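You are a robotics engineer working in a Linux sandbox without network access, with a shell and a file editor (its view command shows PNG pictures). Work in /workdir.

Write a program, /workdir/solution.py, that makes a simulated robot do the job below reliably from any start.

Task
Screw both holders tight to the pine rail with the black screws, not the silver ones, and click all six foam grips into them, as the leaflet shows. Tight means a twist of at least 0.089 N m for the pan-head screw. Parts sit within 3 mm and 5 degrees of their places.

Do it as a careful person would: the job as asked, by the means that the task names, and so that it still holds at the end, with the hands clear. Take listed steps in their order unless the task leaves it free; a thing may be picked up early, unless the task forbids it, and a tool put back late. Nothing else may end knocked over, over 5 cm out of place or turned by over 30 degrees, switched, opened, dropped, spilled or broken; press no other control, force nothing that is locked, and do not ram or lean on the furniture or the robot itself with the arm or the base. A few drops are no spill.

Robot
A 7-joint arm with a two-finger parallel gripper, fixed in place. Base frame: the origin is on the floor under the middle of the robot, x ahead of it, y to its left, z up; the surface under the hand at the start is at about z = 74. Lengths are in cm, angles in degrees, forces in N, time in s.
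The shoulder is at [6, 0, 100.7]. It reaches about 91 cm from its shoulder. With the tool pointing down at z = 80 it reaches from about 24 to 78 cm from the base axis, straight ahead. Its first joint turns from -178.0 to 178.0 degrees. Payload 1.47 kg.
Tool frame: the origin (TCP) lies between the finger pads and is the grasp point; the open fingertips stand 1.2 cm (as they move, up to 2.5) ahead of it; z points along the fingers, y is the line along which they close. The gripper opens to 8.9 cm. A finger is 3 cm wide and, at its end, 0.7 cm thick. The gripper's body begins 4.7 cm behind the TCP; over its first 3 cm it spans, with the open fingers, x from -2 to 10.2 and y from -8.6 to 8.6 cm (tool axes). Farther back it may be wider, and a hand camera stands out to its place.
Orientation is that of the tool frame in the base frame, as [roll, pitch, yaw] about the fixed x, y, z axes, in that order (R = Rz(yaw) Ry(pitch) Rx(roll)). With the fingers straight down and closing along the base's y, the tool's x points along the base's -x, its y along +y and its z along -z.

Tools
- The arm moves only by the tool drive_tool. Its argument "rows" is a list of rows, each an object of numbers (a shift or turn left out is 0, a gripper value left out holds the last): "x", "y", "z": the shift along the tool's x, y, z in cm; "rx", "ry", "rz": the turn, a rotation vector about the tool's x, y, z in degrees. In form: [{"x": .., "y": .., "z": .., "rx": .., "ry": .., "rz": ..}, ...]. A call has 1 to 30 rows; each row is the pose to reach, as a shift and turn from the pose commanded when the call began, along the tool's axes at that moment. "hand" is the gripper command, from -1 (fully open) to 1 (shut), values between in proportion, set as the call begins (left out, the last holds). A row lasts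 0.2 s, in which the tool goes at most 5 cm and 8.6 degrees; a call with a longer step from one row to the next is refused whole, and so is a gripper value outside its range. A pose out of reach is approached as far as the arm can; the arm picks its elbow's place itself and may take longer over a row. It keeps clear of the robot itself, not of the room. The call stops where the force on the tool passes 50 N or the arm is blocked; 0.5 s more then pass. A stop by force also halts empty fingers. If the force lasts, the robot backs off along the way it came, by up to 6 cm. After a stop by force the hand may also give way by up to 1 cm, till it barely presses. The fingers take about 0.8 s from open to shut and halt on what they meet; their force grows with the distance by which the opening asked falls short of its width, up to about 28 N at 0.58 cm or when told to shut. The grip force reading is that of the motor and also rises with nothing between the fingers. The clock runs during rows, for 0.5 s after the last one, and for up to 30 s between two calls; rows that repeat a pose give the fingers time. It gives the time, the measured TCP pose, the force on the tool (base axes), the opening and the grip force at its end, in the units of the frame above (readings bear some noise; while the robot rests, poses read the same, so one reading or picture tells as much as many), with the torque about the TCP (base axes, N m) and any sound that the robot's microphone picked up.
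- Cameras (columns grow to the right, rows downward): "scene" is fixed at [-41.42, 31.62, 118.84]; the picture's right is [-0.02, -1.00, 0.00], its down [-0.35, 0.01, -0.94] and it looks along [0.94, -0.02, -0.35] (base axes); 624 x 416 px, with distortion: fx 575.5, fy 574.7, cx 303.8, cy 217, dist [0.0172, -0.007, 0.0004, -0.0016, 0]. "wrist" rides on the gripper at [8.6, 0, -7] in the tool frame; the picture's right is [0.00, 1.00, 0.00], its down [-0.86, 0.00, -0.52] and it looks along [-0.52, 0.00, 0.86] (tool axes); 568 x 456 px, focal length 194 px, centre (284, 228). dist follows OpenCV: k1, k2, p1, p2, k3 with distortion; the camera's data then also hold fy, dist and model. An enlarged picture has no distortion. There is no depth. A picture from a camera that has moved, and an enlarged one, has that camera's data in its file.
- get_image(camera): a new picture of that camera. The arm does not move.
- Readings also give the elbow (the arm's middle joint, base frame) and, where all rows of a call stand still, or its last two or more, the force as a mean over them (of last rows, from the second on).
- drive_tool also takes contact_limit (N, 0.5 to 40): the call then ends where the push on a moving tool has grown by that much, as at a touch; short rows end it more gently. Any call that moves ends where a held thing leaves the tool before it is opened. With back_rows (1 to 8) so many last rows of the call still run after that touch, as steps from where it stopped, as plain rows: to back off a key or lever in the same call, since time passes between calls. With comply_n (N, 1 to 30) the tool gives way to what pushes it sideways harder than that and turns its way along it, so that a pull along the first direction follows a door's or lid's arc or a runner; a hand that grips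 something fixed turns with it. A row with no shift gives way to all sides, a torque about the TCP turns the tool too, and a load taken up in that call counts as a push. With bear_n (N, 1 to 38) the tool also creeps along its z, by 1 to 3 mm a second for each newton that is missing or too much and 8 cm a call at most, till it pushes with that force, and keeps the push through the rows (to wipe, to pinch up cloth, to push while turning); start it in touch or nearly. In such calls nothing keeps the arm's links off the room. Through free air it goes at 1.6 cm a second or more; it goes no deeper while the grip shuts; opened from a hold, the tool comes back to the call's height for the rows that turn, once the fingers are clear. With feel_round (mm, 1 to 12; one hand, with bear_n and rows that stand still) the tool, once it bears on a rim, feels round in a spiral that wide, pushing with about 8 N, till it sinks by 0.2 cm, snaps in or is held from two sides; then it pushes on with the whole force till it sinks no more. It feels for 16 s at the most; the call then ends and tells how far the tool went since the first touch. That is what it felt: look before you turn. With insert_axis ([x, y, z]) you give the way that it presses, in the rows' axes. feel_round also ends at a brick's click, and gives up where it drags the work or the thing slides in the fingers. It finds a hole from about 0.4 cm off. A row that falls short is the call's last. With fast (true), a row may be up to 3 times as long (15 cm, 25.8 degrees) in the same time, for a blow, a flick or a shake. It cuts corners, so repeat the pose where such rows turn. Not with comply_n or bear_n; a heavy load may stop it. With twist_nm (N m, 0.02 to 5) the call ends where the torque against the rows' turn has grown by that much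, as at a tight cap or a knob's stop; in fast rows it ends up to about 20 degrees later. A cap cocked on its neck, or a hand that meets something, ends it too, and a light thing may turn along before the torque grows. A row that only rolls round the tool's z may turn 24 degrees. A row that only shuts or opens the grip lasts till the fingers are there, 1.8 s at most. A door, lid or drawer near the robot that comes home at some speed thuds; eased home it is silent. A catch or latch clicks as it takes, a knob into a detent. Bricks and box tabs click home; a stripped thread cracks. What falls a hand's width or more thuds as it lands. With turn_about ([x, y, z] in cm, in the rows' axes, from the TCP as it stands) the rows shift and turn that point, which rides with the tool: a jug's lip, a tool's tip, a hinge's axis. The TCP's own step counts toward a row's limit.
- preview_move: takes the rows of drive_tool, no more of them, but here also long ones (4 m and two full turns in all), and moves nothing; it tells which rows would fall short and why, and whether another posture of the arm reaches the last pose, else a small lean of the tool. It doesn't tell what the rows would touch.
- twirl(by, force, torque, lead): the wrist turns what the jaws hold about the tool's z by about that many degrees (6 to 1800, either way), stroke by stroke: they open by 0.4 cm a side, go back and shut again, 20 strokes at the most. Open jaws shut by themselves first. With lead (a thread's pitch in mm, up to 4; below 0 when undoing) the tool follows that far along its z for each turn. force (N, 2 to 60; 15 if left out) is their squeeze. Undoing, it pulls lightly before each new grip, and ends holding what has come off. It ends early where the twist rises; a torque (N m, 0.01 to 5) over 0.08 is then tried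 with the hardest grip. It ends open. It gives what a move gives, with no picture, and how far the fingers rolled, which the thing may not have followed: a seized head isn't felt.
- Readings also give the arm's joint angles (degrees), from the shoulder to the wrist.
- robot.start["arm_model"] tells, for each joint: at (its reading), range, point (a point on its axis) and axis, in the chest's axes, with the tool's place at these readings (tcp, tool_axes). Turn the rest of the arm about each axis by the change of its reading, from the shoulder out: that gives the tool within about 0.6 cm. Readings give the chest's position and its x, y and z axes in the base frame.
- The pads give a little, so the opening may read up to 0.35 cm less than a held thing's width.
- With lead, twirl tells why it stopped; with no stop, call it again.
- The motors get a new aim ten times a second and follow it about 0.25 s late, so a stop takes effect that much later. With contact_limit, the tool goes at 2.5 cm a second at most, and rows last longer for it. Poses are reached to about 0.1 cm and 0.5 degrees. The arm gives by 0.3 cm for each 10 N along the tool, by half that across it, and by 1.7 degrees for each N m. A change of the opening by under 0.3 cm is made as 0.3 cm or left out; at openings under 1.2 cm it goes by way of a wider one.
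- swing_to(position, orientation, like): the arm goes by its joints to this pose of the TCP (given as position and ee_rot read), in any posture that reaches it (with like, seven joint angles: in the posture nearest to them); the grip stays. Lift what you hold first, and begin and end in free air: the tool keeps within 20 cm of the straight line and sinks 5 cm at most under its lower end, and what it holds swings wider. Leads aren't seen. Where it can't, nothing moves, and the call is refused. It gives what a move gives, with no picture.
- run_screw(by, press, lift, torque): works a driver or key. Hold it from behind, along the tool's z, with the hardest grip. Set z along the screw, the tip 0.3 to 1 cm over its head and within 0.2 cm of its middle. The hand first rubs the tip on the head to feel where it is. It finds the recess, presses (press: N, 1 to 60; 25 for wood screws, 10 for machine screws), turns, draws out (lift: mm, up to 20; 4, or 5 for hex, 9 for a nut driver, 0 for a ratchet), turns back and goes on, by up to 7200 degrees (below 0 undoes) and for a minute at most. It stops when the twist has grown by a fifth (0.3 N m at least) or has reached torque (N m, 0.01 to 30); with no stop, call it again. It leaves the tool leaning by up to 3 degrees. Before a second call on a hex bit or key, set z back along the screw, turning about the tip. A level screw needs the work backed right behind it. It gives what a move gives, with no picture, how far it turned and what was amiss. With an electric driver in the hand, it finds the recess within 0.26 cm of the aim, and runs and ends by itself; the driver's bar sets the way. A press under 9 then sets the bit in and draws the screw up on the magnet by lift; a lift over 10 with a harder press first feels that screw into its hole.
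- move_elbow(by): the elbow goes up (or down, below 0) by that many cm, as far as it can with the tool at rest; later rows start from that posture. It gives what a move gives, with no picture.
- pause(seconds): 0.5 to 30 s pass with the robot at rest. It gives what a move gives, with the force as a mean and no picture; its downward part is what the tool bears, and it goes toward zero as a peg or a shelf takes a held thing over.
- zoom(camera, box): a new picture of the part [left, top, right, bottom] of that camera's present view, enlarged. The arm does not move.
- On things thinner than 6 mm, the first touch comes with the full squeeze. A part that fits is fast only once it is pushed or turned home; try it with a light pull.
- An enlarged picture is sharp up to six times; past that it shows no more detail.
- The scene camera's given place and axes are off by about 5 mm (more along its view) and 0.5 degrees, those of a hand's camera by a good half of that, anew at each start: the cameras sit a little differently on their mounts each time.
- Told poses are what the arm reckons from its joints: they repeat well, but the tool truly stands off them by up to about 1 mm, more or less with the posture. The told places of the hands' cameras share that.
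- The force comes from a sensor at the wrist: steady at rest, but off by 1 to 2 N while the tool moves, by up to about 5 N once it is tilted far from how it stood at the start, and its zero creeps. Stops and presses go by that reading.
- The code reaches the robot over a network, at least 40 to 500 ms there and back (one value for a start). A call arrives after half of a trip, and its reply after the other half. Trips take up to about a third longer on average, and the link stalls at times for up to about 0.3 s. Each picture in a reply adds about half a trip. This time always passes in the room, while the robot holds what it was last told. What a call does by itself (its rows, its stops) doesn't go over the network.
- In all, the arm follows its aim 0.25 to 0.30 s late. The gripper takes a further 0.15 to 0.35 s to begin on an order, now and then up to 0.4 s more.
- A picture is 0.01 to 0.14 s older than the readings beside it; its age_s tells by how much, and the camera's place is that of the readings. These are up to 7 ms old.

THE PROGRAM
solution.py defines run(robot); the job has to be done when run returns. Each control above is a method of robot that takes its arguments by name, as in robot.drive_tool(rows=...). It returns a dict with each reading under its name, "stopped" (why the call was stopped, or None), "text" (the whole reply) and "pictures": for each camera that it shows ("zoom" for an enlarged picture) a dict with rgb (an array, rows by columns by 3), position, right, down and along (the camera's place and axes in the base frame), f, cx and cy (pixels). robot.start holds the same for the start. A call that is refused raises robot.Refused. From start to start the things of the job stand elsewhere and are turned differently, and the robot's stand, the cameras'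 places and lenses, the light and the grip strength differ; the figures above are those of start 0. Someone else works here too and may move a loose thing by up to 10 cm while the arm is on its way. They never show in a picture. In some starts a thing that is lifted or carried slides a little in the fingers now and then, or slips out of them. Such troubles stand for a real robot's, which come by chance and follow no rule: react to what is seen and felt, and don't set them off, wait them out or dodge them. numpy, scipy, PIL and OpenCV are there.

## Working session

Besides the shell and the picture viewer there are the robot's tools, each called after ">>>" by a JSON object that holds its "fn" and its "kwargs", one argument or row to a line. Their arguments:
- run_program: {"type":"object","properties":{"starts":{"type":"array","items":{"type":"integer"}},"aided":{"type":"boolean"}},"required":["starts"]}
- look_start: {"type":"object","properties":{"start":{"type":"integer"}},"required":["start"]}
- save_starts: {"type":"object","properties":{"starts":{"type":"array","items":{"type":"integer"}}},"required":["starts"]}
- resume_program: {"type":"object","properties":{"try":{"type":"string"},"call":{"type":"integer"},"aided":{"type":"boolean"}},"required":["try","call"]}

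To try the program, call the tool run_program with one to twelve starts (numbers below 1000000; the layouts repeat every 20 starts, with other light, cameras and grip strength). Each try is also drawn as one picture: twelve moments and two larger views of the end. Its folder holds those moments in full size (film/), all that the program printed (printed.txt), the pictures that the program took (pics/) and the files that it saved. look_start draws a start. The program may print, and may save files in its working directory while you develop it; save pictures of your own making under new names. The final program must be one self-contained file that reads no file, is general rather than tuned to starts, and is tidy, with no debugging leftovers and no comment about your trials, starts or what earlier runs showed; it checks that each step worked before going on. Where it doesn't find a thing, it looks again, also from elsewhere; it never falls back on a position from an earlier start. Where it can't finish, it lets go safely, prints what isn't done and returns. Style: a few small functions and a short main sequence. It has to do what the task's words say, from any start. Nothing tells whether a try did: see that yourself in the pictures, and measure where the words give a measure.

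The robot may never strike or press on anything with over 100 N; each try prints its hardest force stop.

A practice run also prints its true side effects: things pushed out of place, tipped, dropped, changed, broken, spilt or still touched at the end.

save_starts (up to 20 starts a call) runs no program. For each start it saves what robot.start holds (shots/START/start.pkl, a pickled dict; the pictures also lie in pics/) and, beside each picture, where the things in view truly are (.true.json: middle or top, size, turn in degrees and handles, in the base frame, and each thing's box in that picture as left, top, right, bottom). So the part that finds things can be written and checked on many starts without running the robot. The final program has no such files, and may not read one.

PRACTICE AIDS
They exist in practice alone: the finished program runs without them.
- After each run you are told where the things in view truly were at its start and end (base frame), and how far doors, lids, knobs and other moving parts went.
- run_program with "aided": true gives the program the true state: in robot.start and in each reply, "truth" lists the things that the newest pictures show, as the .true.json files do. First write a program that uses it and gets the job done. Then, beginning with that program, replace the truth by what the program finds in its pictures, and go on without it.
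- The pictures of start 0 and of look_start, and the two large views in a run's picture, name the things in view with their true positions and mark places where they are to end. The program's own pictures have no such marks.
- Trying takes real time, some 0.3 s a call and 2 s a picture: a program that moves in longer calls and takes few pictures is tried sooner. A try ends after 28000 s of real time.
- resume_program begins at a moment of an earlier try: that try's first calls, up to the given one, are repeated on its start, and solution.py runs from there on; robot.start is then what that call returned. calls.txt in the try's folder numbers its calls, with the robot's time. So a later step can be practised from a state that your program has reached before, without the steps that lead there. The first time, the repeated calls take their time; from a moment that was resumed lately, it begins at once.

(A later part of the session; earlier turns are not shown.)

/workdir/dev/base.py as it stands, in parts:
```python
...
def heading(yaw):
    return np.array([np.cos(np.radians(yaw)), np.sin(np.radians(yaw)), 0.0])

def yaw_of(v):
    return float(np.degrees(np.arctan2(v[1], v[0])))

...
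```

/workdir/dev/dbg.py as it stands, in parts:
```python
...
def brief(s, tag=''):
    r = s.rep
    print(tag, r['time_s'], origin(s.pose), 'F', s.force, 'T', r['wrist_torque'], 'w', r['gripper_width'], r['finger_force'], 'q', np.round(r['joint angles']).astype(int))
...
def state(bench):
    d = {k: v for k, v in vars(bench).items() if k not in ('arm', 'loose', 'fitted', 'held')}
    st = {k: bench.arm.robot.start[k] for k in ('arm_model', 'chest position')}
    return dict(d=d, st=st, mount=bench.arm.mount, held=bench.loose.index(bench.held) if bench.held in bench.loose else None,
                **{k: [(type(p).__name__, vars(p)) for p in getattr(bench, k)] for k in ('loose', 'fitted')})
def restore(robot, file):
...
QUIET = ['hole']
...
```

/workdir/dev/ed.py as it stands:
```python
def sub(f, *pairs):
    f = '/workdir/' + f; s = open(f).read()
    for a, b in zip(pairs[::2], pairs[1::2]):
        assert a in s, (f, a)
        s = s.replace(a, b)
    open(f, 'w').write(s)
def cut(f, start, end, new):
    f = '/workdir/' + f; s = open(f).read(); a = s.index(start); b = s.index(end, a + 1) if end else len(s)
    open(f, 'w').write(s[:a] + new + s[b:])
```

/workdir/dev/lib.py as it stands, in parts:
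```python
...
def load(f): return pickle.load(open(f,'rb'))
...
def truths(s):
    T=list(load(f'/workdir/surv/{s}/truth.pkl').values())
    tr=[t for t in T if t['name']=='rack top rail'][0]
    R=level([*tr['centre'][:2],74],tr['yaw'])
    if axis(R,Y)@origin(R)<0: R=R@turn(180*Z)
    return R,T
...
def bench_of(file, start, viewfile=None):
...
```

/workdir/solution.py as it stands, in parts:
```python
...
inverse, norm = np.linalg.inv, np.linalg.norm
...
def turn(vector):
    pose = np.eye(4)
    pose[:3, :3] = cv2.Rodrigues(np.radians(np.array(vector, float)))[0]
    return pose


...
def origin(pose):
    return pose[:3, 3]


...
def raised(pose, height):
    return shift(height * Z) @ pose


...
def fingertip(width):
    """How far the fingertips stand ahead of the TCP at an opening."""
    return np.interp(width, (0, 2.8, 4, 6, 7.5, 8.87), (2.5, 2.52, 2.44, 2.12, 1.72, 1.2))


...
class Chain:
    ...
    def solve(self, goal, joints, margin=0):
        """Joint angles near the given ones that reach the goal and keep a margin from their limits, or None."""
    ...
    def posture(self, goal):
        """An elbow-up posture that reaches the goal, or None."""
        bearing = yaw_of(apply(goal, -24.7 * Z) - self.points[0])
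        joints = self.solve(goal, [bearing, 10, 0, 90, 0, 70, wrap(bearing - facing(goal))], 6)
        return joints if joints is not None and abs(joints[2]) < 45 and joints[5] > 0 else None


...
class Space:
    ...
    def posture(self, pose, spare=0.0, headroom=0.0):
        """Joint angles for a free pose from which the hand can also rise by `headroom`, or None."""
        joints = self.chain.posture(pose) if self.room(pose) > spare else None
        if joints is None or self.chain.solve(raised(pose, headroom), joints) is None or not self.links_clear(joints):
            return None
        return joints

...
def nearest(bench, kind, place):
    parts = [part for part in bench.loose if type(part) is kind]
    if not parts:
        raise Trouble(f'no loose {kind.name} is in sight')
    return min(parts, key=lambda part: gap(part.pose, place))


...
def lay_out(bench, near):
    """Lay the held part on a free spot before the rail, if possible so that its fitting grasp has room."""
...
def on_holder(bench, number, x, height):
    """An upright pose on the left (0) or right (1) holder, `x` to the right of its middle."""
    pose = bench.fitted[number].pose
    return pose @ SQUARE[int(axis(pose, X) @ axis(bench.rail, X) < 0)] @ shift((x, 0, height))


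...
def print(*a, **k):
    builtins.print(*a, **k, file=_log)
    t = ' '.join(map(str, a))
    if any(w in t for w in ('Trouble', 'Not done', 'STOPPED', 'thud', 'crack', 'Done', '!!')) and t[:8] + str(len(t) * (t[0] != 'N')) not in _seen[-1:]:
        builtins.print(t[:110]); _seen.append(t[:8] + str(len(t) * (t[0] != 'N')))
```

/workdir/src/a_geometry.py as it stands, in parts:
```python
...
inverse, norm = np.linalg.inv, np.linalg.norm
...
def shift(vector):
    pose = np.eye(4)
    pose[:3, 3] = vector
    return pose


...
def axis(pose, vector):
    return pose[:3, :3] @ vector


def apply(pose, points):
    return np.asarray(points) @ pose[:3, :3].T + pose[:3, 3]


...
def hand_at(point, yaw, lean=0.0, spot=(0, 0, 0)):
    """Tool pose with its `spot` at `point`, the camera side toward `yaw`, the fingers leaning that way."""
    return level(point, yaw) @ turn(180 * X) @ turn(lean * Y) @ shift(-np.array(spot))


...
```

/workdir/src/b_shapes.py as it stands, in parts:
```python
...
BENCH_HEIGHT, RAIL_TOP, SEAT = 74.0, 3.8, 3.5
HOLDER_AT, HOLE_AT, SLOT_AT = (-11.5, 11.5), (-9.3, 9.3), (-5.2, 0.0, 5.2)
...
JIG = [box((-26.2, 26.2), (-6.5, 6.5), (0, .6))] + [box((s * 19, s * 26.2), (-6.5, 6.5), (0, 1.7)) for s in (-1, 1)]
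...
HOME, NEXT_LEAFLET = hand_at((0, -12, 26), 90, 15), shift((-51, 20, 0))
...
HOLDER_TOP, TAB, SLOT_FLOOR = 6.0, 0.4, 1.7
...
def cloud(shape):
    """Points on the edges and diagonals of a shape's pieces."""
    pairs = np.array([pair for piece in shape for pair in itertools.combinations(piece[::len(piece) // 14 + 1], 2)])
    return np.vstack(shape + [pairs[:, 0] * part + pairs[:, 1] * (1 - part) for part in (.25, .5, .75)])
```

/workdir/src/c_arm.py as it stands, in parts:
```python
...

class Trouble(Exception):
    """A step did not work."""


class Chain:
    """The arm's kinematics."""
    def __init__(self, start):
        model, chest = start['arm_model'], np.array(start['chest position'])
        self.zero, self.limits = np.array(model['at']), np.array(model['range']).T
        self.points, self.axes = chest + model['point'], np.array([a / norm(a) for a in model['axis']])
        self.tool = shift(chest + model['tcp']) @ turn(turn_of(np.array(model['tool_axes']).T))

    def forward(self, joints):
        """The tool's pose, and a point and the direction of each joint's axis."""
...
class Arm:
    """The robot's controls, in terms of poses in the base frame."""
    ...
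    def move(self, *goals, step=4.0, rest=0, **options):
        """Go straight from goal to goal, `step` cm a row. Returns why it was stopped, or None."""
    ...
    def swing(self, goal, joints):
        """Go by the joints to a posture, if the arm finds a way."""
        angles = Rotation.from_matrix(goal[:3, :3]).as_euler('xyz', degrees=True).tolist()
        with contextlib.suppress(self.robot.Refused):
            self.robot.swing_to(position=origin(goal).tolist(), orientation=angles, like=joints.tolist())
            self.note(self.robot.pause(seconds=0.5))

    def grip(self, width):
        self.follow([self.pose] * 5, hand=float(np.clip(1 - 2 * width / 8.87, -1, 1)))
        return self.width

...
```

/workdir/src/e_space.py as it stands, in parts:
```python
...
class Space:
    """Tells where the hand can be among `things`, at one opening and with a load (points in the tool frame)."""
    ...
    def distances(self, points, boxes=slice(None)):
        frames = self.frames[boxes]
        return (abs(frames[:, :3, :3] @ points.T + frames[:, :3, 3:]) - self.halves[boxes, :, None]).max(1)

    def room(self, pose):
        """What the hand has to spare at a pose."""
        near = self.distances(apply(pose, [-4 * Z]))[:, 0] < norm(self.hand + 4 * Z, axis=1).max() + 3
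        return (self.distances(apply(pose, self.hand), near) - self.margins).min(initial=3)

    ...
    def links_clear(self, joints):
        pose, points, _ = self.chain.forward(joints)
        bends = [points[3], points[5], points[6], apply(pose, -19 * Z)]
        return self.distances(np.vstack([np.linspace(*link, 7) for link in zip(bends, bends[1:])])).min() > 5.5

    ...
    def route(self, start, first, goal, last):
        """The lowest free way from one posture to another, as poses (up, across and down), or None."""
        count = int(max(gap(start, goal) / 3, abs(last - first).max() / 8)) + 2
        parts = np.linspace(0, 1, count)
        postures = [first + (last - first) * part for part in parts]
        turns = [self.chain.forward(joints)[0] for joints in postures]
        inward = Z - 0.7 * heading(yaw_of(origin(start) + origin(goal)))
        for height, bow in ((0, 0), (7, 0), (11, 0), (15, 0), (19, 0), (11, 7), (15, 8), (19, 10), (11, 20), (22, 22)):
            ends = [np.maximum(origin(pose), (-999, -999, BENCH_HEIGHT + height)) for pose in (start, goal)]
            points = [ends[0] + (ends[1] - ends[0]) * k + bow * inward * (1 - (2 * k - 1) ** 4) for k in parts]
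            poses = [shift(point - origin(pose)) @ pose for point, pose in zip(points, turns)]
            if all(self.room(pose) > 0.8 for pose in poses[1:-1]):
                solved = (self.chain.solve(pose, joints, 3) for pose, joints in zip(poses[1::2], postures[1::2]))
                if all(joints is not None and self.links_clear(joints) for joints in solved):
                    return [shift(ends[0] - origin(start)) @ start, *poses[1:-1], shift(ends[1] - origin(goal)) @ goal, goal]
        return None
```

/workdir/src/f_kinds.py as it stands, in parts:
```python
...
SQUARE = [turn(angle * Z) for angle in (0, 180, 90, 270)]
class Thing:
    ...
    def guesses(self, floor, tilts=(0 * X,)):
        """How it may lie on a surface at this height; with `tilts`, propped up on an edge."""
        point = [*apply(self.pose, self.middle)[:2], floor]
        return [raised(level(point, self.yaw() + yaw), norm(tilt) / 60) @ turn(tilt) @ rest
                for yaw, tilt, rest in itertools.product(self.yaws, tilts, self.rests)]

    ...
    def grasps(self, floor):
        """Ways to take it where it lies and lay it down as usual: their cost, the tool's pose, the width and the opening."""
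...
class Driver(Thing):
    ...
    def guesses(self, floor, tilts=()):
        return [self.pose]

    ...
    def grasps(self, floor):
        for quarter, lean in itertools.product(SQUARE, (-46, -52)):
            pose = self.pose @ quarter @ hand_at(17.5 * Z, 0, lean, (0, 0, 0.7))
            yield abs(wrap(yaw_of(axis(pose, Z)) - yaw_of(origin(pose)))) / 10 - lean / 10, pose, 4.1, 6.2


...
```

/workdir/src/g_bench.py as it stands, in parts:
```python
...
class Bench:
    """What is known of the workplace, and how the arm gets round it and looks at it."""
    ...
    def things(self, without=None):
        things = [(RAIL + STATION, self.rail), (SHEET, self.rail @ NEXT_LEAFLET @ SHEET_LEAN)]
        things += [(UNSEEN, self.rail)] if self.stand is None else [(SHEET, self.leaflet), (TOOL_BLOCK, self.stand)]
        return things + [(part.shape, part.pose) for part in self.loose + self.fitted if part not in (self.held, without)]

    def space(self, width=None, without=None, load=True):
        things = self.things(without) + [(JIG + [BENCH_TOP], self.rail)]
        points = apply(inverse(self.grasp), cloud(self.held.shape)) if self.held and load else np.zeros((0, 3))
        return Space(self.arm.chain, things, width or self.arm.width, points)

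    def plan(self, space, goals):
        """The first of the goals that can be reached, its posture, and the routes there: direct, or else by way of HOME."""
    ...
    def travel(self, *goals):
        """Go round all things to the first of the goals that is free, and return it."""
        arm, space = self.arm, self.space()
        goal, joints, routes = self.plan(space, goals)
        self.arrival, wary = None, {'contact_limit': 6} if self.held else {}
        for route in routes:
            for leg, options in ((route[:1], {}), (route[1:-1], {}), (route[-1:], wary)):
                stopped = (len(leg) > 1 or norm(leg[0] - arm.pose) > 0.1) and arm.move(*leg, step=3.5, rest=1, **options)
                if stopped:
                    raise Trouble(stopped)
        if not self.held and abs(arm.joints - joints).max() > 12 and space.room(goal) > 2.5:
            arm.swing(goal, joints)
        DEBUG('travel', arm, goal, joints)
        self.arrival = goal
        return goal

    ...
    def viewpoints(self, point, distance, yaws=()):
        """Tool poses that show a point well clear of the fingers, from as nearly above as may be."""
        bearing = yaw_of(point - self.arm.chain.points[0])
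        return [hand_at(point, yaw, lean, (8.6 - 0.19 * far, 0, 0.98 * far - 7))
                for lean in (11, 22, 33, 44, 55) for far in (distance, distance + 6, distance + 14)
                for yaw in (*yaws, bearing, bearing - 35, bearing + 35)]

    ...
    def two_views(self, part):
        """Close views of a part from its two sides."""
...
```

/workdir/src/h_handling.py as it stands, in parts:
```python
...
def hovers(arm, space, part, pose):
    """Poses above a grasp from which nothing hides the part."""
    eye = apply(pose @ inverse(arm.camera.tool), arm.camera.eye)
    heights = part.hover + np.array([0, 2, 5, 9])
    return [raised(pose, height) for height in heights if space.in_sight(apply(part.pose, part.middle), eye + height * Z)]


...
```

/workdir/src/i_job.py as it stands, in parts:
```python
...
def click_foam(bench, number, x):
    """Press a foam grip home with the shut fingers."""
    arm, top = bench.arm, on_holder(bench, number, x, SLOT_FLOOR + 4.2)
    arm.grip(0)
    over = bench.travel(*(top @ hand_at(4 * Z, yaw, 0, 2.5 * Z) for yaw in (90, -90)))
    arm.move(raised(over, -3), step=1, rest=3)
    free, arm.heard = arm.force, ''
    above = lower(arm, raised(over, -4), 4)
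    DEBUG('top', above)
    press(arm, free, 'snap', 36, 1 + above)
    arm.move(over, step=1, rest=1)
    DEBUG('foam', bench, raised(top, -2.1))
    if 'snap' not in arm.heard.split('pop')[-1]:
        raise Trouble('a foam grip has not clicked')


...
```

```bash
cd /workdir && grep -B6 -A1 "screw is not in" runs/072_start27/log.txt | cut -c1-130; awk '$1>=184 && $1<=190' runs/072_start27/trace.txt | cut -c1-130;  grep -B20 -A1 "not clicked" runs/072_start27/log.txt | cut -c1-130; grep -B22 "does not sink" runs/072_start39/log.txt | cut -c1-130 | head -14
```

```text
  lowered 0.17
  fit 183 screw H 0.63 [-0.01  0.01  0.02] [0. 0. 0.] err [-0.07  0.07  0.05] tilt 1
  fit 184 holder 1 0.96 [-0.13  0.03  0.  ] [ 0.  0. -0.] err [-0.02  0.05  0.03] tilt 0
    188 STOPPED stopped in row 8: the held thing left the tool; the commanded pose is now the measured one
  home 0 [-0.04 -0.02] -0.07
    196 STOPPED stopped in row 1: the held thing left the tool; the commanded pose is now the measured one
Trouble: the screw is not in the fingers as it should be.
  scores leaflet [0.83]
185 drive 286.4 n8 h c p[59.0, 20.71, 82.18] F[0.0, 0.6, -0.3] w0.88 f22.9 
186 drive 287.5 n2 h c p[58.96, 20.75, 81.87] F[0.2, 0.8, 0.0] w0.88 f22.7 
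187 drive 288.7 n2 h c2.5 p[59.0, 20.74, 81.48] F[-0.1, 0.4, 0.1] w0.88 f23.0 
188 drive 290.8 n10 h c2.5 p[59.02, 20.73, 80.88] F[0.1, 0.4, 0.1] w0.0 f18.2 stopped in row 8: the held thing left the tool; th
189 drive 293.1 n8 h c p[53.61, 15.54, 84.27] F[0.4, 0.5, 0.0] w0.0 f19.2 
190 drive 295.7 n5 h-0.24 c p[53.61, 15.58, 84.23] F[0.2, 0.6, -0.1] w5.56 f0.0 
  home 0 [0.08 0.01] 0.62
  home 1 [0.14 0.01] 1.02
  home 2 [-0.06  0.06] 0.97
  home 3 [-0.03 -0.19] 0.94
  home 4 [0.03 0.16] 0.59
  entry [ 0.05 -0.01  0.64] 2.29 5.3
  eased 2.29 5.9
STAGE drop_foam 0 -5.2 call 607 time 1058.5 cpu 26
  top 0.2
  pressing 0 0.0 [-0.4   0.13  1.01] [-0.17 -0.07  0.02]
  pressing 1 -0.01 [-0.9  -1.65  5.13] [-0.2  -0.08  0.01]
  pressing 2 -0.02 [-1.8  -1.65  9.46] [-0.24 -0.03 -0.01]
  pressing 3 -0.03 [-4.01 -3.35 14.51] [-0.28  0.01 -0.01]
  pressing 4 -0.05 [-4.96 -3.37 18.83] [-0.31  0.08 -0.02]
  pressing 5 -0.09 [-4.82 -4.61 21.71] [-0.35  0.08  0.04]
  pressing 6 -0.12 [-5.8  -4.66 26.04] [-0.34  0.12  0.  ]
  pressing 7 -0.15 [-6.91 -4.84 30.44] [-0.38  0.16 -0.01]
  pressing 8 -0.19 [-5.91 -4.75 32.91] [-0.37  0.15  0.01]
  pressing 9 -0.22 [-5.4  -5.05 36.97] [-0.37  0.12  0.04]
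  foam err [0.11 0.03 0.03] tilt 1
Trouble: a foam grip has not clicked.
  scores leaflet [0.84]
  scores screwdriver [0.61]
  scores holder []
  scores foam grip [0.86 0.84 0.83 0.82 0.81]
  scores screw [0.58 0.39 0.37 0.31 0.29]
survey 664 leafle 1,17; screwd 36,8; holder ; foam g -43,12 -29,10 -39,4 -37,-5 -45,-5; screw ;
  top 0.05
  pressing 0 0.0 [0.24 0.21 0.03] [-0.15 -0.09  0.01]
  pressing 1 -0.03 [-1.93 -1.66  5.38] [-0.15 -0.08  0.  ]
  pressing 2 -0.04 [-2.87 -1.79  9.41] [-0.12 -0.07 -0.01]
  pressing 3 -0.05 [-4.27 -2.88 12.86] [-0.15 -0.02 -0.01]
  pressing 4 -0.08 [-3.51 -2.78 16.86] [-0.24  0.06 -0.01]
    675 heard: snap
  pressing 5 -0.09 [-4.17 -2.67 21.24] [-0.31  0.15 -0.03]
    676 heard: pop
  foam err [0.11 0.03 0.13] tilt 0
Trouble: a foam grip has not clicked.
  scores leaflet [0.83]
  lowered 0.07
  fit 827 foam g 2 0.81 [ 0.01 -0.03  0.04] [ 0.  0. -0.] err [-0.01 -0.02  0.  ] tilt 90
  notch [ 0.71 -0.03 -0.09  0.09]
  fit 833 foam g 1 0.97 [0.   0.03 0.  ] [0. 0. 0.] err [-0.01 -0.05 -0.  ] tilt 90
  lowered -0.04
  fit 842 holder 1 0.95 [ 0.   -0.06  0.  ] [ 0.  0. -0.] err [-0.02  0.06 -0.03] tilt 0
  home 0 [-0.01 -0.04] 1.38
  home 1 [0.09 0.02] 1.36
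  home 2 [-0.12  0.06] 1.36
  home 3 [ 0.  -0.2] 1.29
  home 4 [0.2  0.13] 1.3
  home 5 [-0.28 -0.06] 1.23
  home 6 [ 0.16 -0.13] 1.29
  home 7 [-0.09  0.22] 1.23
```

```bash
cd /workdir && awk '$1>=190 && $1<=212' runs/072_start27/trace.txt | cut -c1-110;  grep -A22 "not clicked" runs/072_start27/log.txt | tail -14 | cut -c1-130; cat > tmp/t.py <<'E'
QUIET += ['pressing', 'ease', 'scores', 'lowered', 'home', 'fit']
def run(robot):
    b = restore(robot, '/workdir/runs/072_start25/pose0743.pkl')
    b.arm.brief(); print(b.arm.chain.limits, b.arm.chain.posture(b.arm.pose))
    b.held = f = nearest(b, Foam, b.arm.pose); b.grasp = inverse(raised(f.pose, 2)) @ b.arm.pose; b.span = 2.8
    fo=b.arm.follow
    def g(poses, **o):
        q = b.arm.joints
        for p in poses[:5]:
            q2 = b.arm.chain.solve(p, q); q = q if q2 is None else q2; print('    ', origin(p), q2)
        r=fo(poses, **o); print(b.arm.joints, [l for l in b.arm.rep['text'].splitlines() if 'short' in l or 'row' in l]); return r
    b.arm.follow=g
    try: lay_out(b, on_holder(b, 1, 5.2, 6.8))
    except Trouble as e: print(e)
    pickle.dump((b.arm.pose, b.arm.joints, state(b)), open('stuck.pkl', 'wb'))
E
cat src/*.py dev/dbg.py tmp/t.py > solution.py
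```

```text
190 drive 295.7 n5 h-0.24 c p[53.61, 15.58, 84.23] F[0.2, 0.6, -0.1] w5.56 f0.0 
191 drive 296.9 n2 h c p[53.57, 15.57, 85.06] F[-0.1, 0.6, -0.2] w5.56 f0.1 
192 drive 299.0 n7 h c p[58.35, 22.37, 85.0] F[-0.1, 0.6, 0.1] w5.56 f0.0 
193 drive 300.1 n2 h c p[58.31, 22.17, 83.44] F[-0.2, 0.4, 0.1] w5.56 f0.1 
194 drive 302.3 n7 h c3 p[58.28, 22.29, 80.9] F[-0.2, 0.5, -0.1] w5.56 f0.0 
195 drive 304.4 n7 h c3 p[58.35, 22.28, 80.39] F[-0.2, 0.8, 0.1] w5.51 f0.0 
196 drive 306.4 n5 h1.0 c p[58.37, 22.34, 80.61] F[0.4, 1.0, 0.7] w0.39 f20.4 stopped in row 1: the held thing
197 drive 308.2 n5 h c p[58.31, 22.3, 85.46] F[-0.2, 0.4, 0.2] w0.39 f20.7 
198 drive 310.0 n5 h1.0 c p[58.33, 22.3, 85.44] F[-0.2, 0.4, 0.0] w0.39 f20.4 
199 drive 311.4 n3 h c p[58.36, 22.26, 89.04] F[-0.1, 0.8, 0.0] w0.39 f20.6 
200 drive 317.2 n25 h c p[49.68, 11.02, 88.91] F[-0.1, 0.9, -0.1] w0.39 f20.5 
201 drive 321.9 n4 h c6 p[49.74, 11.09, 79.71] F[-0.2, 0.6, 0.1] w0.39 f20.5 
202 drive 324.1 n7 h c2.0 p[49.75, 10.98, 77.18] F[-0.1, 0.5, 0.1] w0.39 f20.9 
203 drive 326.7 n8 h c2.0 p[49.72, 11.13, 76.69] F[0.0, 0.4, 0.1] w0.39 f20.8 stopped in row 8: the force on t
204 drive 328.9 n5 h0.686 c p[49.71, 11.13, 76.69] F[-0.1, 0.4, -0.1] w1.4 f0.0 
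205 drive 330.2 n3 h c p[49.7, 11.15, 79.34] F[-0.1, 0.4, -0.2] w1.4 f0.1 
206 drive 337.0 n30 h c p[69.16, -12.09, 106.46] F[0.0, 0.6, 0.1] w1.4 f0.0 
207 drive 337.9 n1 h c p[69.05, -12.22, 106.41] F[-0.3, 0.6, 0.0] w1.4 f0.1 
210 drive 340.9 n8 h c p[55.37, -0.1, 106.44] F[0.1, 0.8, -0.1] w1.4 f0.1 
    723 heard: snap
  pressing 1 -0.01 [-2.2  -0.81  5.54] [-0.16 -0.08  0.01]
  foam err [0.11 0.03 0.13] tilt 0
STAGE click_foam 0 -5.2 call 725 time 1252.3 cpu 33
  fit 730 foam g 2 0.81 [-0.03 -0.01  0.05] [-2. -0.  0.] err [-0.03  0.12  0.07] tilt 90
  notch [ 0.05  0.53  0.1  -0.09]
  take foam grip -1.6 0 2.8 4.4 [ 0. -0. -1.]
  fit 733 foam g 1 0.99 [ 0.02  0.05 -0.  ] [0. 0. 0.] err [-0.    0.08  0.04] tilt 90
  lowered 0.03
  fit 749 foam g 2 0.83 [-0.01 -0.06 -0.  ] [-0.  0. -0.] err [0.04 0.11 0.  ] tilt 90
  notch [ 0.6  -0.03  0.01  0.  ]
  fit 752 foam g 1 0.87 [-0.01  0.08 -0.03] [-0. -0.  0.] err [0.07 0.03 0.01] tilt 90
  lowered 0.02
  fit 761 holder 1 0.96 [0.06 0.07 0.  ] [ 0.  0. -0.] err [0.01 0.09 0.03] tilt 0
```

>>> {"fn": "resume_program", "kwargs": {
  "try": "072_start25",
  "call": 748,
  "aided": true
}}

```text
start 25: the program ran to its end; ended at 1607 s after 4 calls; force stops 0; side effects: hr grip6 is still touched; picture: runs/073_start25/film.png
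truly, at the start (base frame, cm): three-slot holder middle [41.6, 19.2, 77.0], turned -61.0 degrees; three-slot holder middle [53.1, -6.0, 77.0], turned -49.0 degrees; foam grip middle [22.1, 34.9, 75.3], turned 131.0 degrees; foam grip middle [54.6, 41.8, 75.3], turned -14.0 degrees; foam grip middle [29.0, 28.2, 75.3], turned 82.0 degrees; foam grip middle [28.6, 56.9, 75.3], turned 78.0 degrees; foam grip middle [30.5, 18.0, 75.3], turned -76.0 degrees; foam grip middle [27.4, 72.6, 75.3], turned -164.0 degrees; pan-head screw middle [35.6, 13.7, 74.3], turned -151.0 degrees; boxed screw middle [16.2, 41.4, 74.7], turned -147.0 degrees; boxed screw middle [14.3, 39.4, 74.7], turned 85.0 degrees; screw carton middle [13.6, 41.5, 74.8], turned -41.0 degrees; boxed screw middle [13.1, 43.7, 74.7], turned -88.0 degrees; boxed screw middle [11.4, 42.0, 74.7], turned -102.0 degrees; rack top rail middle [52.5, 28.1, 75.9], turned -45.0 degrees
truly, at the end (base frame, cm): three-slot holder middle [44.3, 36.3, 80.5], turned -45.0 degrees; three-slot holder middle [60.5, 20.0, 80.5], turned -45.0 degrees; foam grip middle [56.8, 23.6, 81.2], turned 135.0 degrees; foam grip middle [40.6, 40.0, 81.2], turned 135.0 degrees; foam grip middle [44.3, 36.3, 81.2], turned 134.0 degrees; foam grip middle [47.9, 32.6, 81.2], turned 134.0 degrees; foam grip middle [29.3, 68.7, 87.5], turned 68.0 degrees; pan-head screw middle [37.7, 42.8, 77.4], turned 121.0 degrees; folding card middle [34.8, 88.1, 87.3], turned -45.0 degrees; boxed screw middle [13.1, 43.7, 74.7], turned -88.0 degrees; boxed screw middle [16.2, 41.4, 74.7], turned -147.0 degrees; screw carton middle [13.6, 41.5, 74.8], turned -41.0 degrees; boxed screw middle [11.4, 42.0, 74.7], turned -102.0 degrees; boxed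 screw middle [14.3, 39.4, 74.7], turned 85.0 degrees; folded teal t-shirt middle [-4.6, 70.0, 77.1], turned -44.0 degrees; folded teal t-shirt middle [-4.7, 70.4, 75.0], turned -46.0 degrees
truly, parts that move: way bar (green end pushed in: it drives in; red: o slides from -5 (shut) to 5 (open) mm: 5 at the start, 5 to 5 on the way, 5 at the end
 1602.9 [26.13 72.08 78.79] F [-0.33 -1.03 -0.23] T [0.11, -0.05, 0.04] w 2.28 7.6 q [ 84  70 -15  40   1  64  63]
[[-175. -116. -175.   -3. -175.  -95. -175.]
 [ 175.  118.  175.  181.  175.  178.  175.]] [ 79.73  70.08  -4.39  39.15 -10.37  64.31  66.58]
     [26.13 72.08 82.19] [ 83.52  68.68 -15.5   37.37   1.02  67.78  62.44]
     [26.13 72.08 85.6 ] [ 82.9   68.35 -15.5   32.29   1.03  73.01  61.85]
     [26.13 72.08 89.  ] None
     [26.13 72.08 89.  ] None
[ 80.8  73.1 -15.   17.6   1.1  82.3  61.3] []
     [27.24 69.54 89.  ] [ 76.79  81.73 -13.99   0.09   1.56  92.31  55.61]
     [28.35 67.   89.  ] None
     [29.46 64.47 89.  ] None
     [30.58 61.93 89.  ] None
     [31.69 59.39 89.  ] None
[ 75.2  83.1 -13.4  -3.4   1.8  95.4  52.1] ['out of reach, approached as far as the arm can: row 2 (row 2: joint 4 at its end (1 is at the shoulder); short by 1.1 cm and 1.0 degrees)']
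the arm fell short
```

```bash
cd /workdir && cat > tmp/o3.py <<'E'
exec(open('/workdir/dev/lib.py').read())
st=load('/workdir/shots/0/start.pkl'); c=Chain(st)
for q in (0,10,15,20,25,30,35,41,50,60):
    _,p,_=c.forward(np.array([0,30,0,q,0,60,0.])); print(q, round(norm(p[5]-p[1]),2), end='; ')
print()
for s in range(20):
    st=load(f'/workdir/shots/{s}/start.pkl'); c=Chain(st); R,T=truths(s)
    out=[]
    for u in (-16.7,16.7):
        top=R@shift((u,0,SEAT+SLOT_FLOOR+4.2))
        qs=[c.posture(top@hand_at(h*Z,yaw,0,2.5*Z)) for h in (4,6) for yaw in (90,)]
        out+= [None if q is None else round(q[3]) for q in qs]
    print(s, origin(R)[:2], out, end=' | ')
E
python tmp/o3.py
```

```text
0 63.6; 10 64.47; 15 64.73; 20 64.86; 25 64.87; 30 64.76; 35 64.52; 41 64.08; 50 63.09; 60 61.54; Traceback (most recent call last):
  File "/workdir/tmp/o3.py", line 7, in <module>
    st=load(f'/workdir/shots/{s}/start.pkl'); c=Chain(st); R,T=truths(s)
                                                               ~~~~~~^^^
  File "<string>", line 27, in truths
  File "<string>", line 4, in load
FileNotFoundError: [Errno 2] No such file or directory: '/workdir/surv/0/truth.pkl'
```

```bash
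cd /workdir && ls surv shots/0 shots/0/pics | tr '\n' ' '; cat > tmp/o3.py <<'E'
exec(open('/workdir/dev/lib.py').read())
import re
def latest(s):
    runs=[r for r in sorted(glob.glob('/workdir/runs/0*_start*')) if int(r.split('start')[-1])%20==s and glob.glob(r+'/stage[6-9][0-9].pkl')]
    return sorted(glob.glob(runs[-1]+'/stage[6-9][0-9].pkl'))[0]
if __name__=='__main__':
  for s in range(20):
    b=bench_of(latest(s),s); c=b.arm.chain; R=b.rail
    out=[]
    for u in (-16.7,16.7):
        top=R@shift((u,0,SEAT+SLOT_FLOOR+4.2))
        qs=[c.posture(top@hand_at(h*Z,yaw,0,2.5*Z)) for h in (4,6) for yaw in (90,)]
        out+= [None if q is None else round(q[3]) for q in qs]
    print(s, origin(R)[:2].round(), out)
E
python tmp/o3.py
```

```text
shots/0: pics start.pkl  shots/0/pics: 000_scene.json 000_scene.png 000_scene.true.json 000_wrist.json 000_wrist.png 000_wrist.true.json 0 [60. 21.] [109, 107, 67, 65]
1 [53. 35.] [95, 93, 80, 79]
2 [49. 32.] [108, 106, 95, 93]
3 [45. 42.] [88, 86, 91, 89]
4 [45. 35.] [105, 104, 101, 99]
5 [53. 28.] [109, 108, 88, 86]
6 [52. 28.] [110, 108, 88, 86]
7 [60. 21.] [109, 107, 67, 65]
8 [57. -7.] [112, 110, 100, 99]
9 [45. 42.] [88, 86, 91, 89]
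10 [53. 28.] [110, 108, 88, 86]
11 [63. 25.] [96, 94, 42, 37]
12 [49. 39.] [92, 90, 86, 85]
13 [53. 35.] [95, 93, 80, 78]
14 [56. 25.] [110, 108, 79, 77]
15 [60. 28.] [97, 95, 61, 59]
16 [60. 21.] [109, 107, 68, 65]
17 [ 35. -45.] [109, 108, 91, 89]
18 [53. 35.] [95, 93, 80, 78]
19 [56. 25.] [110, 108, 79, 77]ls: cannot access 'surv': No such file or directory
```

```bash
cd /workdir && cat > tmp/e.py <<'E'
import sys; sys.path.insert(0,'/workdir/dev')
from ed import *
sub('src/e_space.py', "solved = (self.chain.solve(pose, joints, 3) for pose, joints in zip(poses[1::2], postures[1::2]))",
    "solved = (self.chain.solve(pose, joints) for pose, joints in zip(poses, postures))")
sub('src/c_arm.py', """        self.points, self.axes = chest""", """        self.limits[0, 3] = LEAST_BEND
        self.points, self.axes = chest""",
"""the arm


class Trouble""", """the arm

LEAST_BEND = 33  # of the elbow, which is straight at 23 degrees


class Trouble""",
"""    def grip(self, width):""", """    def bend_elbow(self):
        \"\"\"Bring back an elbow that has come straight, keeping the hand's direction.\"\"\"
        if self.joints[3] < LEAST_BEND + 2:
            joints = self.joints + (50 - self.joints[3]) * np.array([0, -0.5, 0, 1, 0, -0.5, 0])
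            self.swing(self.chain.forward(joints)[0], joints)

    def grip(self, width):""")
sub('src/g_bench.py', """        goal, joints, routes = self.plan(space, goals)
""", """        arm.bend_elbow()
        goal, joints, routes = self.plan(space, goals)
""")
sub('src/i_job.py', """    over = bench.travel(*(top @ hand_at(4 * Z, yaw, 0, 2.5 * Z) for yaw in (90, -90)))
""", """    hands = (turn(lean * Y) @ hand_at(0 * Z, yaw, 0, fingertip(0) * Z) for lean in (0, -8, 8, -16, 16) for yaw in (90, -90))
    over = bench.travel(*(raised(top, 4) @ hand for hand in hands))
""")
E
python tmp/e.py; cat > tmp/t.py <<'E'
QUIET += ['pressing', 'ease', 'scores', 'lowered', 'home', 'fit']
def run(robot):
    b = restore(robot, '/workdir/runs/072_start25/pose0743.pkl')
    b.arm.brief(); 
    s = pickle.load(open('/workdir/runs/073_start25/stuck.pkl','rb'))[2]
    b.held = nearest(b, Foam, b.arm.pose); b.grasp = s['d']['grasp']; b.span = 2.8
    b.arm.bend_elbow(); b.arm.brief()
    t=time.process_time()
    try: lay_out(b, on_holder(b, 1, 5.2, 6.8))
    except Trouble as e: print(e)
    b.arm.brief(time.process_time()-t)
E
cat src/*.py dev/dbg.py tmp/t.py > solution.py
```

```text
(no output)
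```

>>> {"fn": "resume_program", "kwargs": {
  "try": "072_start25",
  "call": 750,
  "aided": true
}}

```text
start 25: the program ran to its end; ended at 1634 s after 11 calls; force stops 0; side effects: none; picture: runs/074_start25/film.png
truly, at the start (base frame, cm): three-slot holder middle [41.6, 19.2, 77.0], turned -61.0 degrees; three-slot holder middle [53.1, -6.0, 77.0], turned -49.0 degrees; foam grip middle [22.1, 34.9, 75.3], turned 131.0 degrees; foam grip middle [54.6, 41.8, 75.3], turned -14.0 degrees; foam grip middle [29.0, 28.2, 75.3], turned 82.0 degrees; foam grip middle [28.6, 56.9, 75.3], turned 78.0 degrees; foam grip middle [30.5, 18.0, 75.3], turned -76.0 degrees; foam grip middle [27.4, 72.6, 75.3], turned -164.0 degrees; pan-head screw middle [35.6, 13.7, 74.3], turned -151.0 degrees; boxed screw middle [16.2, 41.4, 74.7], turned -147.0 degrees; boxed screw middle [14.3, 39.4, 74.7], turned 85.0 degrees; screw carton middle [13.6, 41.5, 74.8], turned -41.0 degrees; boxed screw middle [13.1, 43.7, 74.7], turned -88.0 degrees; boxed screw middle [11.4, 42.0, 74.7], turned -102.0 degrees; rack top rail middle [52.5, 28.1, 75.9], turned -45.0 degrees
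truly, at the end (base frame, cm): three-slot holder middle [44.3, 36.3, 80.5], turned -45.0 degrees; three-slot holder middle [60.5, 20.0, 80.5], turned -45.0 degrees; foam grip middle [56.8, 23.6, 81.2], turned 135.0 degrees; foam grip middle [40.6, 40.0, 81.2], turned 135.0 degrees; foam grip middle [44.3, 36.3, 81.2], turned 134.0 degrees; foam grip middle [60.5, 20.0, 81.2], turned -45.0 degrees; foam grip middle [47.9, 32.6, 81.2], turned 134.0 degrees; foam grip middle [54.0, 7.1, 75.3], turned -44.0 degrees; pan-head screw middle [67.1, 13.4, 77.4], turned -68.0 degrees; screw block middle [65.6, -6.2, 75.1], turned -45.0 degrees; rack top rail middle [52.4, 28.1, 75.9], turned -45.0 degrees; way bar (green end pushed in: it drives in; red: o middle [81.2, 8.8, 84.8], slid to 0.5 (shut -0.5, open 0.5); tool block middle [81.7, 9.2, 77.5], turned -47.0 degrees; electric cross screwdriver middle [81.5, 9.0, 89.9], turned -46.0 degrees
truly, parts that move: way bar (green end pushed in: it drives in; red: o slides from -5 (shut) to 5 (open) mm: 5 at the start, 5 to 5 on the way, 5 at the end
 1606.5 [28.12 68.25 89.11] F [-0.35 -0.98 -0.06] T [0.12, -0.06, 0.05] w 2.28 7.6 q [ 75  83 -13  -3   2  95  52]
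 1611.0 [35.14 66.04 87.3 ] F [-0.27 -0.79 -0.08] T [0.09, -0.03, 0.03] w 2.28 6.8 q [ 75  56 -12  51   1  68  52]
0.21049944800000003 1633.8 [55.04  6.02 81.38] F [ 0.  -0.9  0.1] T [0.1, -0.01, -0.02] w 3.84 0.1 q [  11   24   -9  112   17   56 -144]
```

```bash
cd /workdir && cat > tmp/e.py <<'E'
import sys; sys.path.insert(0,'/workdir/dev')
from ed import *
sub('src/c_arm.py', """            joints = self.joints + (50 - self.joints[3]) * np.array([0, -0.5, 0, 1, 0, -0.5, 0])
            self.swing(self.chain.forward(joints)[0], joints)
""", """            nearer = shift(2.5 * heading(yaw_of(self.chain.points[0] - origin(self.pose)))) @ self.pose
            self.swing(nearer, self.joints + (50 - self.joints[3]) * np.array([0, -0.5, 0, 1, 0, -0.5, 0]))
""")
E
python tmp/e.py; cat > dev/dry.py <<'E'
# dry run of the planning, no vision: dry.py seed layouts...
exec(open('/workdir/dev/lib.py').read())
def latest(s):
    runs=[r for r in sorted(glob.glob('/workdir/runs/0*_start*')) if int(r.split('start')[-1])%20==s and glob.glob(r+'/stage[6-9][0-9].pkl')]
    return sorted(glob.glob(runs[-1]+'/stage[6-9][0-9].pkl'))[0]
def follow(s, poses, hand=None, **o):
    for p in poses:
        q = s.chain.solve(p, s.joints)
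        if q is None:
            q = s.wide.solve(p, s.joints)
            if q is None: s.notes.add('SHORT ' + sys._getframe(2).f_code.co_name); return None
            s.notes.add(f'q4={q[3]:.0f} ' + sys._getframe(2).f_code.co_name)
        s.pose, s.joints = p, q
    if hand is not None: s.width = (1 - hand) * 8.87 / 2
    s.squeeze = 20
def swing(s, g, q): s.pose, s.joints = g, s.chain.solve(g, q)
Arm.follow, Arm.swing, Arm.look = follow, swing, lambda s, *a: 1
Bench.fit = lambda s, *a: 1
def inspect(s, p): s.two_views(p); return True
Bench.inspect = inspect
def check_grip(b): b.arm.width = b.span
def slide_outline(*a): return np.zeros(3), 1
def press(arm, free, sound, force, depth): arm.move(raised(arm.pose, -1 if sound == 'click' else 0)); arm.heard = sound; arm.torque = arm.torque + Z
def ease(b, h, *a): b.arm.move(raised(b.arm.pose, h - (b.arm.pose @ inverse(b.grasp))[2, 3]))
def lower(arm, goal, *a): arm.move(goal); return 0
def dry(s, seed):
    b = bench_of(latest(s), s); a = b.arm; a.notes = set(); a.wide = Chain(a.robot.start); a.wide.limits[0, 3] = 25
    a.pose = b.rail @ HOME; a.joints = a.chain.posture(a.pose)
    rng = np.random.default_rng(seed * 100 + s); moved = []
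    if seed:
        for p in rng.choice(b.loose[1:], 4, replace=False):
            for _ in range(50):
                pose = shift(rng.uniform(3, 10) * heading(rng.uniform(0, 360)) + origin(p.pose)) @ turn(rng.uniform(-60, 60) * Z) @ shift(-origin(p.pose)) @ p.pose
                pts = apply(pose, cloud(p.shape)); loc = apply(inverse(b.rail), pts)
                if Space(a.chain, b.things(p) + [(JIG, b.rail)], 1).distances(pts).min() > 1 and (loc.min(0) > (-56, -25, -9)).all() and (loc.max(0) < (50, 16, 99)).all() and norm(origin(pose)[:2]) < 86: p.pose = pose; break
    holes, slots = (list(itertools.product((0, 1), places)) for places in (HOLE_AT, SLOT_AT))
    def tour(b):
        for x, y in [(x, -13) for x in (36, 17, -2, -22, -43)] + [(x, 12) for x in (-43, -22, -2, 17, 36)]: b.travel(*b.viewpoints(apply(b.rail, (x, y, 0)), 41))
    steps = [(tour,), (clear_jig,), (seat_holder, 0), (seat_holder, 1)]
    steps += [(step, *hole) for step in (start_screw, drive_screw) for hole in holes] + [(put_driver_back,)]
    steps += [(step, *slot) for slot in slots for step in (drop_foam, click_foam)] + [(withdraw,)]
    t = time.process_time()
    for step, *d in steps:
        try: step(b, *d)
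        except Trouble as e:
            import traceback; tb = e.__traceback__; part = None
            while tb: part = tb.tb_frame.f_locals.get('part', part); tb = tb.tb_next
            print(seed, s, 'FAIL', step.__name__, d, e, [f.name for f in traceback.extract_tb(e.__traceback__)][2:], isinstance(part, Thing) and (origin(inverse(b.rail) @ part.pose).round(), origin(part.pose).round())); break
    if a.notes: print(seed, s, round(time.process_time() - t), sorted(a.notes))
if __name__ == '__main__':
    for seed in map(int, sys.argv[1].split(',')):
        for s in map(int, sys.argv[2:] or range(20)): dry(s, seed)
E
export OMP_NUM_THREADS=1 OPENBLAS_NUM_THREADS=1; (time python dev/dry.py 0) > tmp/d0.txt 2>&1 & (python dev/dry.py 1 > tmp/d1.txt 2>&1); wait; cat tmp/d0.txt tmp/d1.txt | cut -c1-220
```

```text
0 0 FAIL drive_screw [0, -9.3] the arm fell short ['bring_driver', 'sight_driver', 'carry', 'travel'] False
0 0 3 ['SHORT travel']
0 6 FAIL start_screw [0, -9.3] a screw does not stay as it is laid ['take_for_fitting'] (array([-20., -14.,   0.]), array([29., 32., 74.]))
0 11 FAIL clear_jig [] there is no room to take a screw ['take'] (array([10., -6.,  0.]), array([66., 13., 74.]))

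real	2m8.784s
user	2m7.647s
sys	0m0.177s
1 0 FAIL drive_screw [0, -9.3] the arm fell short ['bring_driver', 'sight_driver', 'carry', 'travel'] False
1 0 3 ['SHORT travel']
1 6 FAIL drop_foam [0, 5.2] there is no room to take a foam grip ['take_for_fitting', 'take'] (array([-20.,  28.,   1.]), array([58., 62., 75.]))
1 11 FAIL clear_jig [] there is no room to take a screw ['take'] (array([10., -6.,  0.]), array([66., 13., 74.]))
```

```bash
cd /workdir && sed -i 's/def inspect(s, p): s.two_views(p); return True/def inspect(s, p): s.two_views(p); p.pose = p.guesses(s.floor(p))[0]; return True/; s/if q is None: s.notes.add(.SHORT . + /if q is None: s.notes.add("SHORT " + str(s.joints.round()) + str(origin(p)) + /' dev/dry.py; export OMP_NUM_THREADS=1 OPENBLAS_NUM_THREADS=1; python dev/dry.py 0 0 6 11; python - <<'E'
exec(open('/workdir/dev/dry.py').read().split('def follow')[0])
print(latest(0), latest(6))
E
grep -h survey runs/053_start6/log.txt runs/062_start26/log.txt | head -3
```

```text
0 0 FAIL drive_screw [0, -9.3] the arm fell short ['bring_driver', 'sight_driver', 'carry', 'travel'] False
0 0 3 ['SHORT [ -45.   -1.   51.  120.  -10.   14. -172.][ 64.84   8.2  108.28]travel']
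0 6 FAIL start_screw [0, -9.3] a screw does not stay as it is laid ['take_for_fitting'] (array([-20., -14.,   0.]), array([29., 32., 74.]))
0 11 FAIL clear_jig [] there is no room to take a screw ['take'] (array([10., -6.,  0.]), array([66., 13., 74.]))
/workdir/runs/055_start0/stage75.pkl /workdir/runs/062_start26/stage79.pkl
survey 77 leafle 6,16; screwd 36,-1; holder 9,-15 -19,-16; foam g -51,11 -34,2 -40,-8 -46,-20 -8,-10 -20,28; screw 23,-18 8,-23 1,-24 24,-14;
survey 681 leafle 6,16; screwd 36,0; holder ; foam g -12,-14 -51,11 -46,-20 -40,-8 -20,28; screw ;
survey 869 leafle 6,16; screwd 36,0; holder ; foam g -51,11 -46,-20 4,-17; screw ;
```

```bash
cd /workdir && export OMP_NUM_THREADS=1 OPENBLAS_NUM_THREADS=1; grep -h -m3 -B1 "take screw" runs/072_start31/log.txt | head -3; grep -h "take foam" runs/062_start26/log.txt; cat > tmp/o4.py <<'E'
__name__='x'
exec(open('/workdir/dev/dry.py').read())
def DEBUG(t,*a):
    if t=='take' and a[1]>.5: print('  ',a)
for LEAST_BEND in (24,28,33):
    print(LEAST_BEND)
    dry(6,0); dry(6,1); dry(11,0)
E
python tmp/o4.py | cut -c1-200
```

```text
  fit 82 screw 2 0.85 [-0.7   0.05  0.09] [  2. -23.  -0.] err [-0.07 -0.01  0.06] tilt 58
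  take screw -1.05 0 0.9 2.5 [ 0.  0. -1.]
--
  take foam grip -0.7 0 2.8 3.5 [-0. -0. -1.]
  take foam grip -1.6 0 2.8 4.4 [ 0. -0. -1.]
  take foam grip 5.54 -0.2 2.8 5.0 [ 0.27  0.61 -0.74]
  take foam grip -1.6 0 2.8 4.4 [ 0.  0. -1.]
  take foam grip -1.6 0 2.8 4.4 [ 0.  0. -1.]
  take foam grip -1.6 0 2.8 4.4 [-0.  0. -1.]
  take foam grip 0.71 0 4.2 5.8 [-0.16  0.2  -0.97]
24
0 6 FAIL start_screw [0, -9.3] a screw does not stay as it is laid ['take_for_fitting'] (array([-20., -14.,   0.]), array([29., 32., 74.]))
   ('screwdriver', np.float64(8.351274773147912), 0, 4.1, 6.2, array([ 0.08,  0.72, -0.69]))
1 6 FAIL drop_foam [0, 5.2] there is no room to take a foam grip ['take_for_fitting', 'take'] (array([-20.,  28.,   1.]), array([58., 62., 75.]))
0 11 FAIL clear_jig [] there is no room to take a screw ['take'] (array([10., -6.,  0.]), array([66., 13., 74.]))
28
0 6 FAIL start_screw [0, -9.3] a screw does not stay as it is laid ['take_for_fitting'] (array([-20., -14.,   0.]), array([29., 32., 74.]))
   ('screwdriver', np.float64(8.351274773147912), 0, 4.1, 6.2, array([ 0.08,  0.72, -0.69]))
1 6 FAIL drop_foam [0, 5.2] there is no room to take a foam grip ['take_for_fitting', 'take'] (array([-20.,  28.,   1.]), array([58., 62., 75.]))
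0 11 FAIL clear_jig [] there is no room to take a screw ['take'] (array([10., -6.,  0.]), array([66., 13., 74.]))
33
0 6 FAIL start_screw [0, -9.3] a screw does not stay as it is laid ['take_for_fitting'] (array([-20., -14.,   0.]), array([29., 32., 74.]))
   ('screwdriver', np.float64(8.351274773147912), 0, 4.1, 6.2, array([ 0.08,  0.72, -0.69]))
1 6 FAIL drop_foam [0, 5.2] there is no room to take a foam grip ['take_for_fitting', 'take'] (array([-20.,  28.,   1.]), array([58., 62., 75.]))
0 11 FAIL clear_jig [] there is no room to take a screw ['take'] (array([10., -6.,  0.]), array([66., 13., 74.]))
```

```bash
cd /workdir && export OMP_NUM_THREADS=1 OPENBLAS_NUM_THREADS=1; cat > tmp/o4.py <<'E'
__name__='x'
exec(open('/workdir/dev/dry.py').read())
_lay=lay_out
def lay_out(b,near):
    p=b.held; _lay(b,near); R=inverse(b.rail)
    g=raised(p.pose@p.fitting[0],.5); sp=b.space(p.fitting[2],p)
    print('laid',origin(R@p.pose),axis(R@p.pose,Z),[(round(sp.room(raised(p.pose@q@p.fitting[0],.5)),1)) for q in SQUARE], axis(R@p.guesses(74)[0],Z))
dry(6,0)
lay_out=_lay
b=bench_of(latest(6),6); a=b.arm
p=[p for p in b.loose if abs(origin(inverse(b.rail)@p.pose)[1]-28)<1][0]
print(origin(inverse(b.rail)@b.leaflet), yaw_of(axis(inverse(b.rail)@b.leaflet,X)), p.yaw()+45)
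P=p.pose
for yaw in range(0,180,15):
    p.pose=shift(origin(P))@turn(yaw*Z)@shift(-origin(P))@P
    res=[]
    for c,pose,w,o in p.grasps(74):
        sp=b.space(o,p) ; q=a.chain.posture(pose)
        if q is None: continue
        r=sp.room(pose)
        if r>-1.5: res.append((round(r,2), a.chain.solve(raised(pose,8),q) is not None, sp.links_clear(q), len(hovers(a,sp,p,pose))>0))
    res=np.array(res); ok=res[res[:,1:].all(1)]
    print(yaw,len(res),res[:,0].max(),res[res[:,0]>-.2][:,1:].sum(0),len(ok) and ok[:,0].max())
E
python tmp/o4.py | cut -c1-200
```

```text
laid [-19.54 -14.39   0.47] [ 0.76 -0.63  0.16] [np.float64(0.7), np.float64(-6.0), np.float64(-4.7), np.float64(-4.7)] [ 0.76 -0.63  0.16]
laid [-19.54 -14.39   0.47] [ 0.76 -0.63  0.16] [np.float64(0.7), np.float64(-6.0), np.float64(-4.7), np.float64(-4.7)] [ 0.76 -0.63  0.16]
laid [-19.54 -14.39   0.47] [ 0.76 -0.63  0.16] [np.float64(0.7), np.float64(-6.0), np.float64(-4.7), np.float64(-4.7)] [ 0.76 -0.63  0.16]
laid [-19.54 -14.39   0.47] [ 0.76 -0.63  0.16] [np.float64(0.7), np.float64(-6.0), np.float64(-4.7), np.float64(-4.7)] [ 0.76 -0.63  0.16]
laid [-19.54 -14.39   0.47] [ 0.76 -0.63  0.16] [np.float64(0.7), np.float64(-6.0), np.float64(-4.7), np.float64(-4.7)] [ 0.76 -0.63  0.16]
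0 6 FAIL start_screw [0, -9.3] a screw does not stay as it is laid ['take_for_fitting'] (array([-20., -14.,   0.]), array([29., 32., 74.]))
[ 5.7 16.3 -0. ] -2.999999999999999 -0.04130821915676108
0 20 -0.39 [0. 0. 0.] -0.39Traceback (most recent call last):
  File "/workdir/tmp/o4.py", line 22, in <module>
    res=np.array(res); ok=res[res[:,1:].all(1)]
                              ~~~^^^^^^
IndexError: too many indices for array: array is 1-dimensional, but 2 were indexed
```

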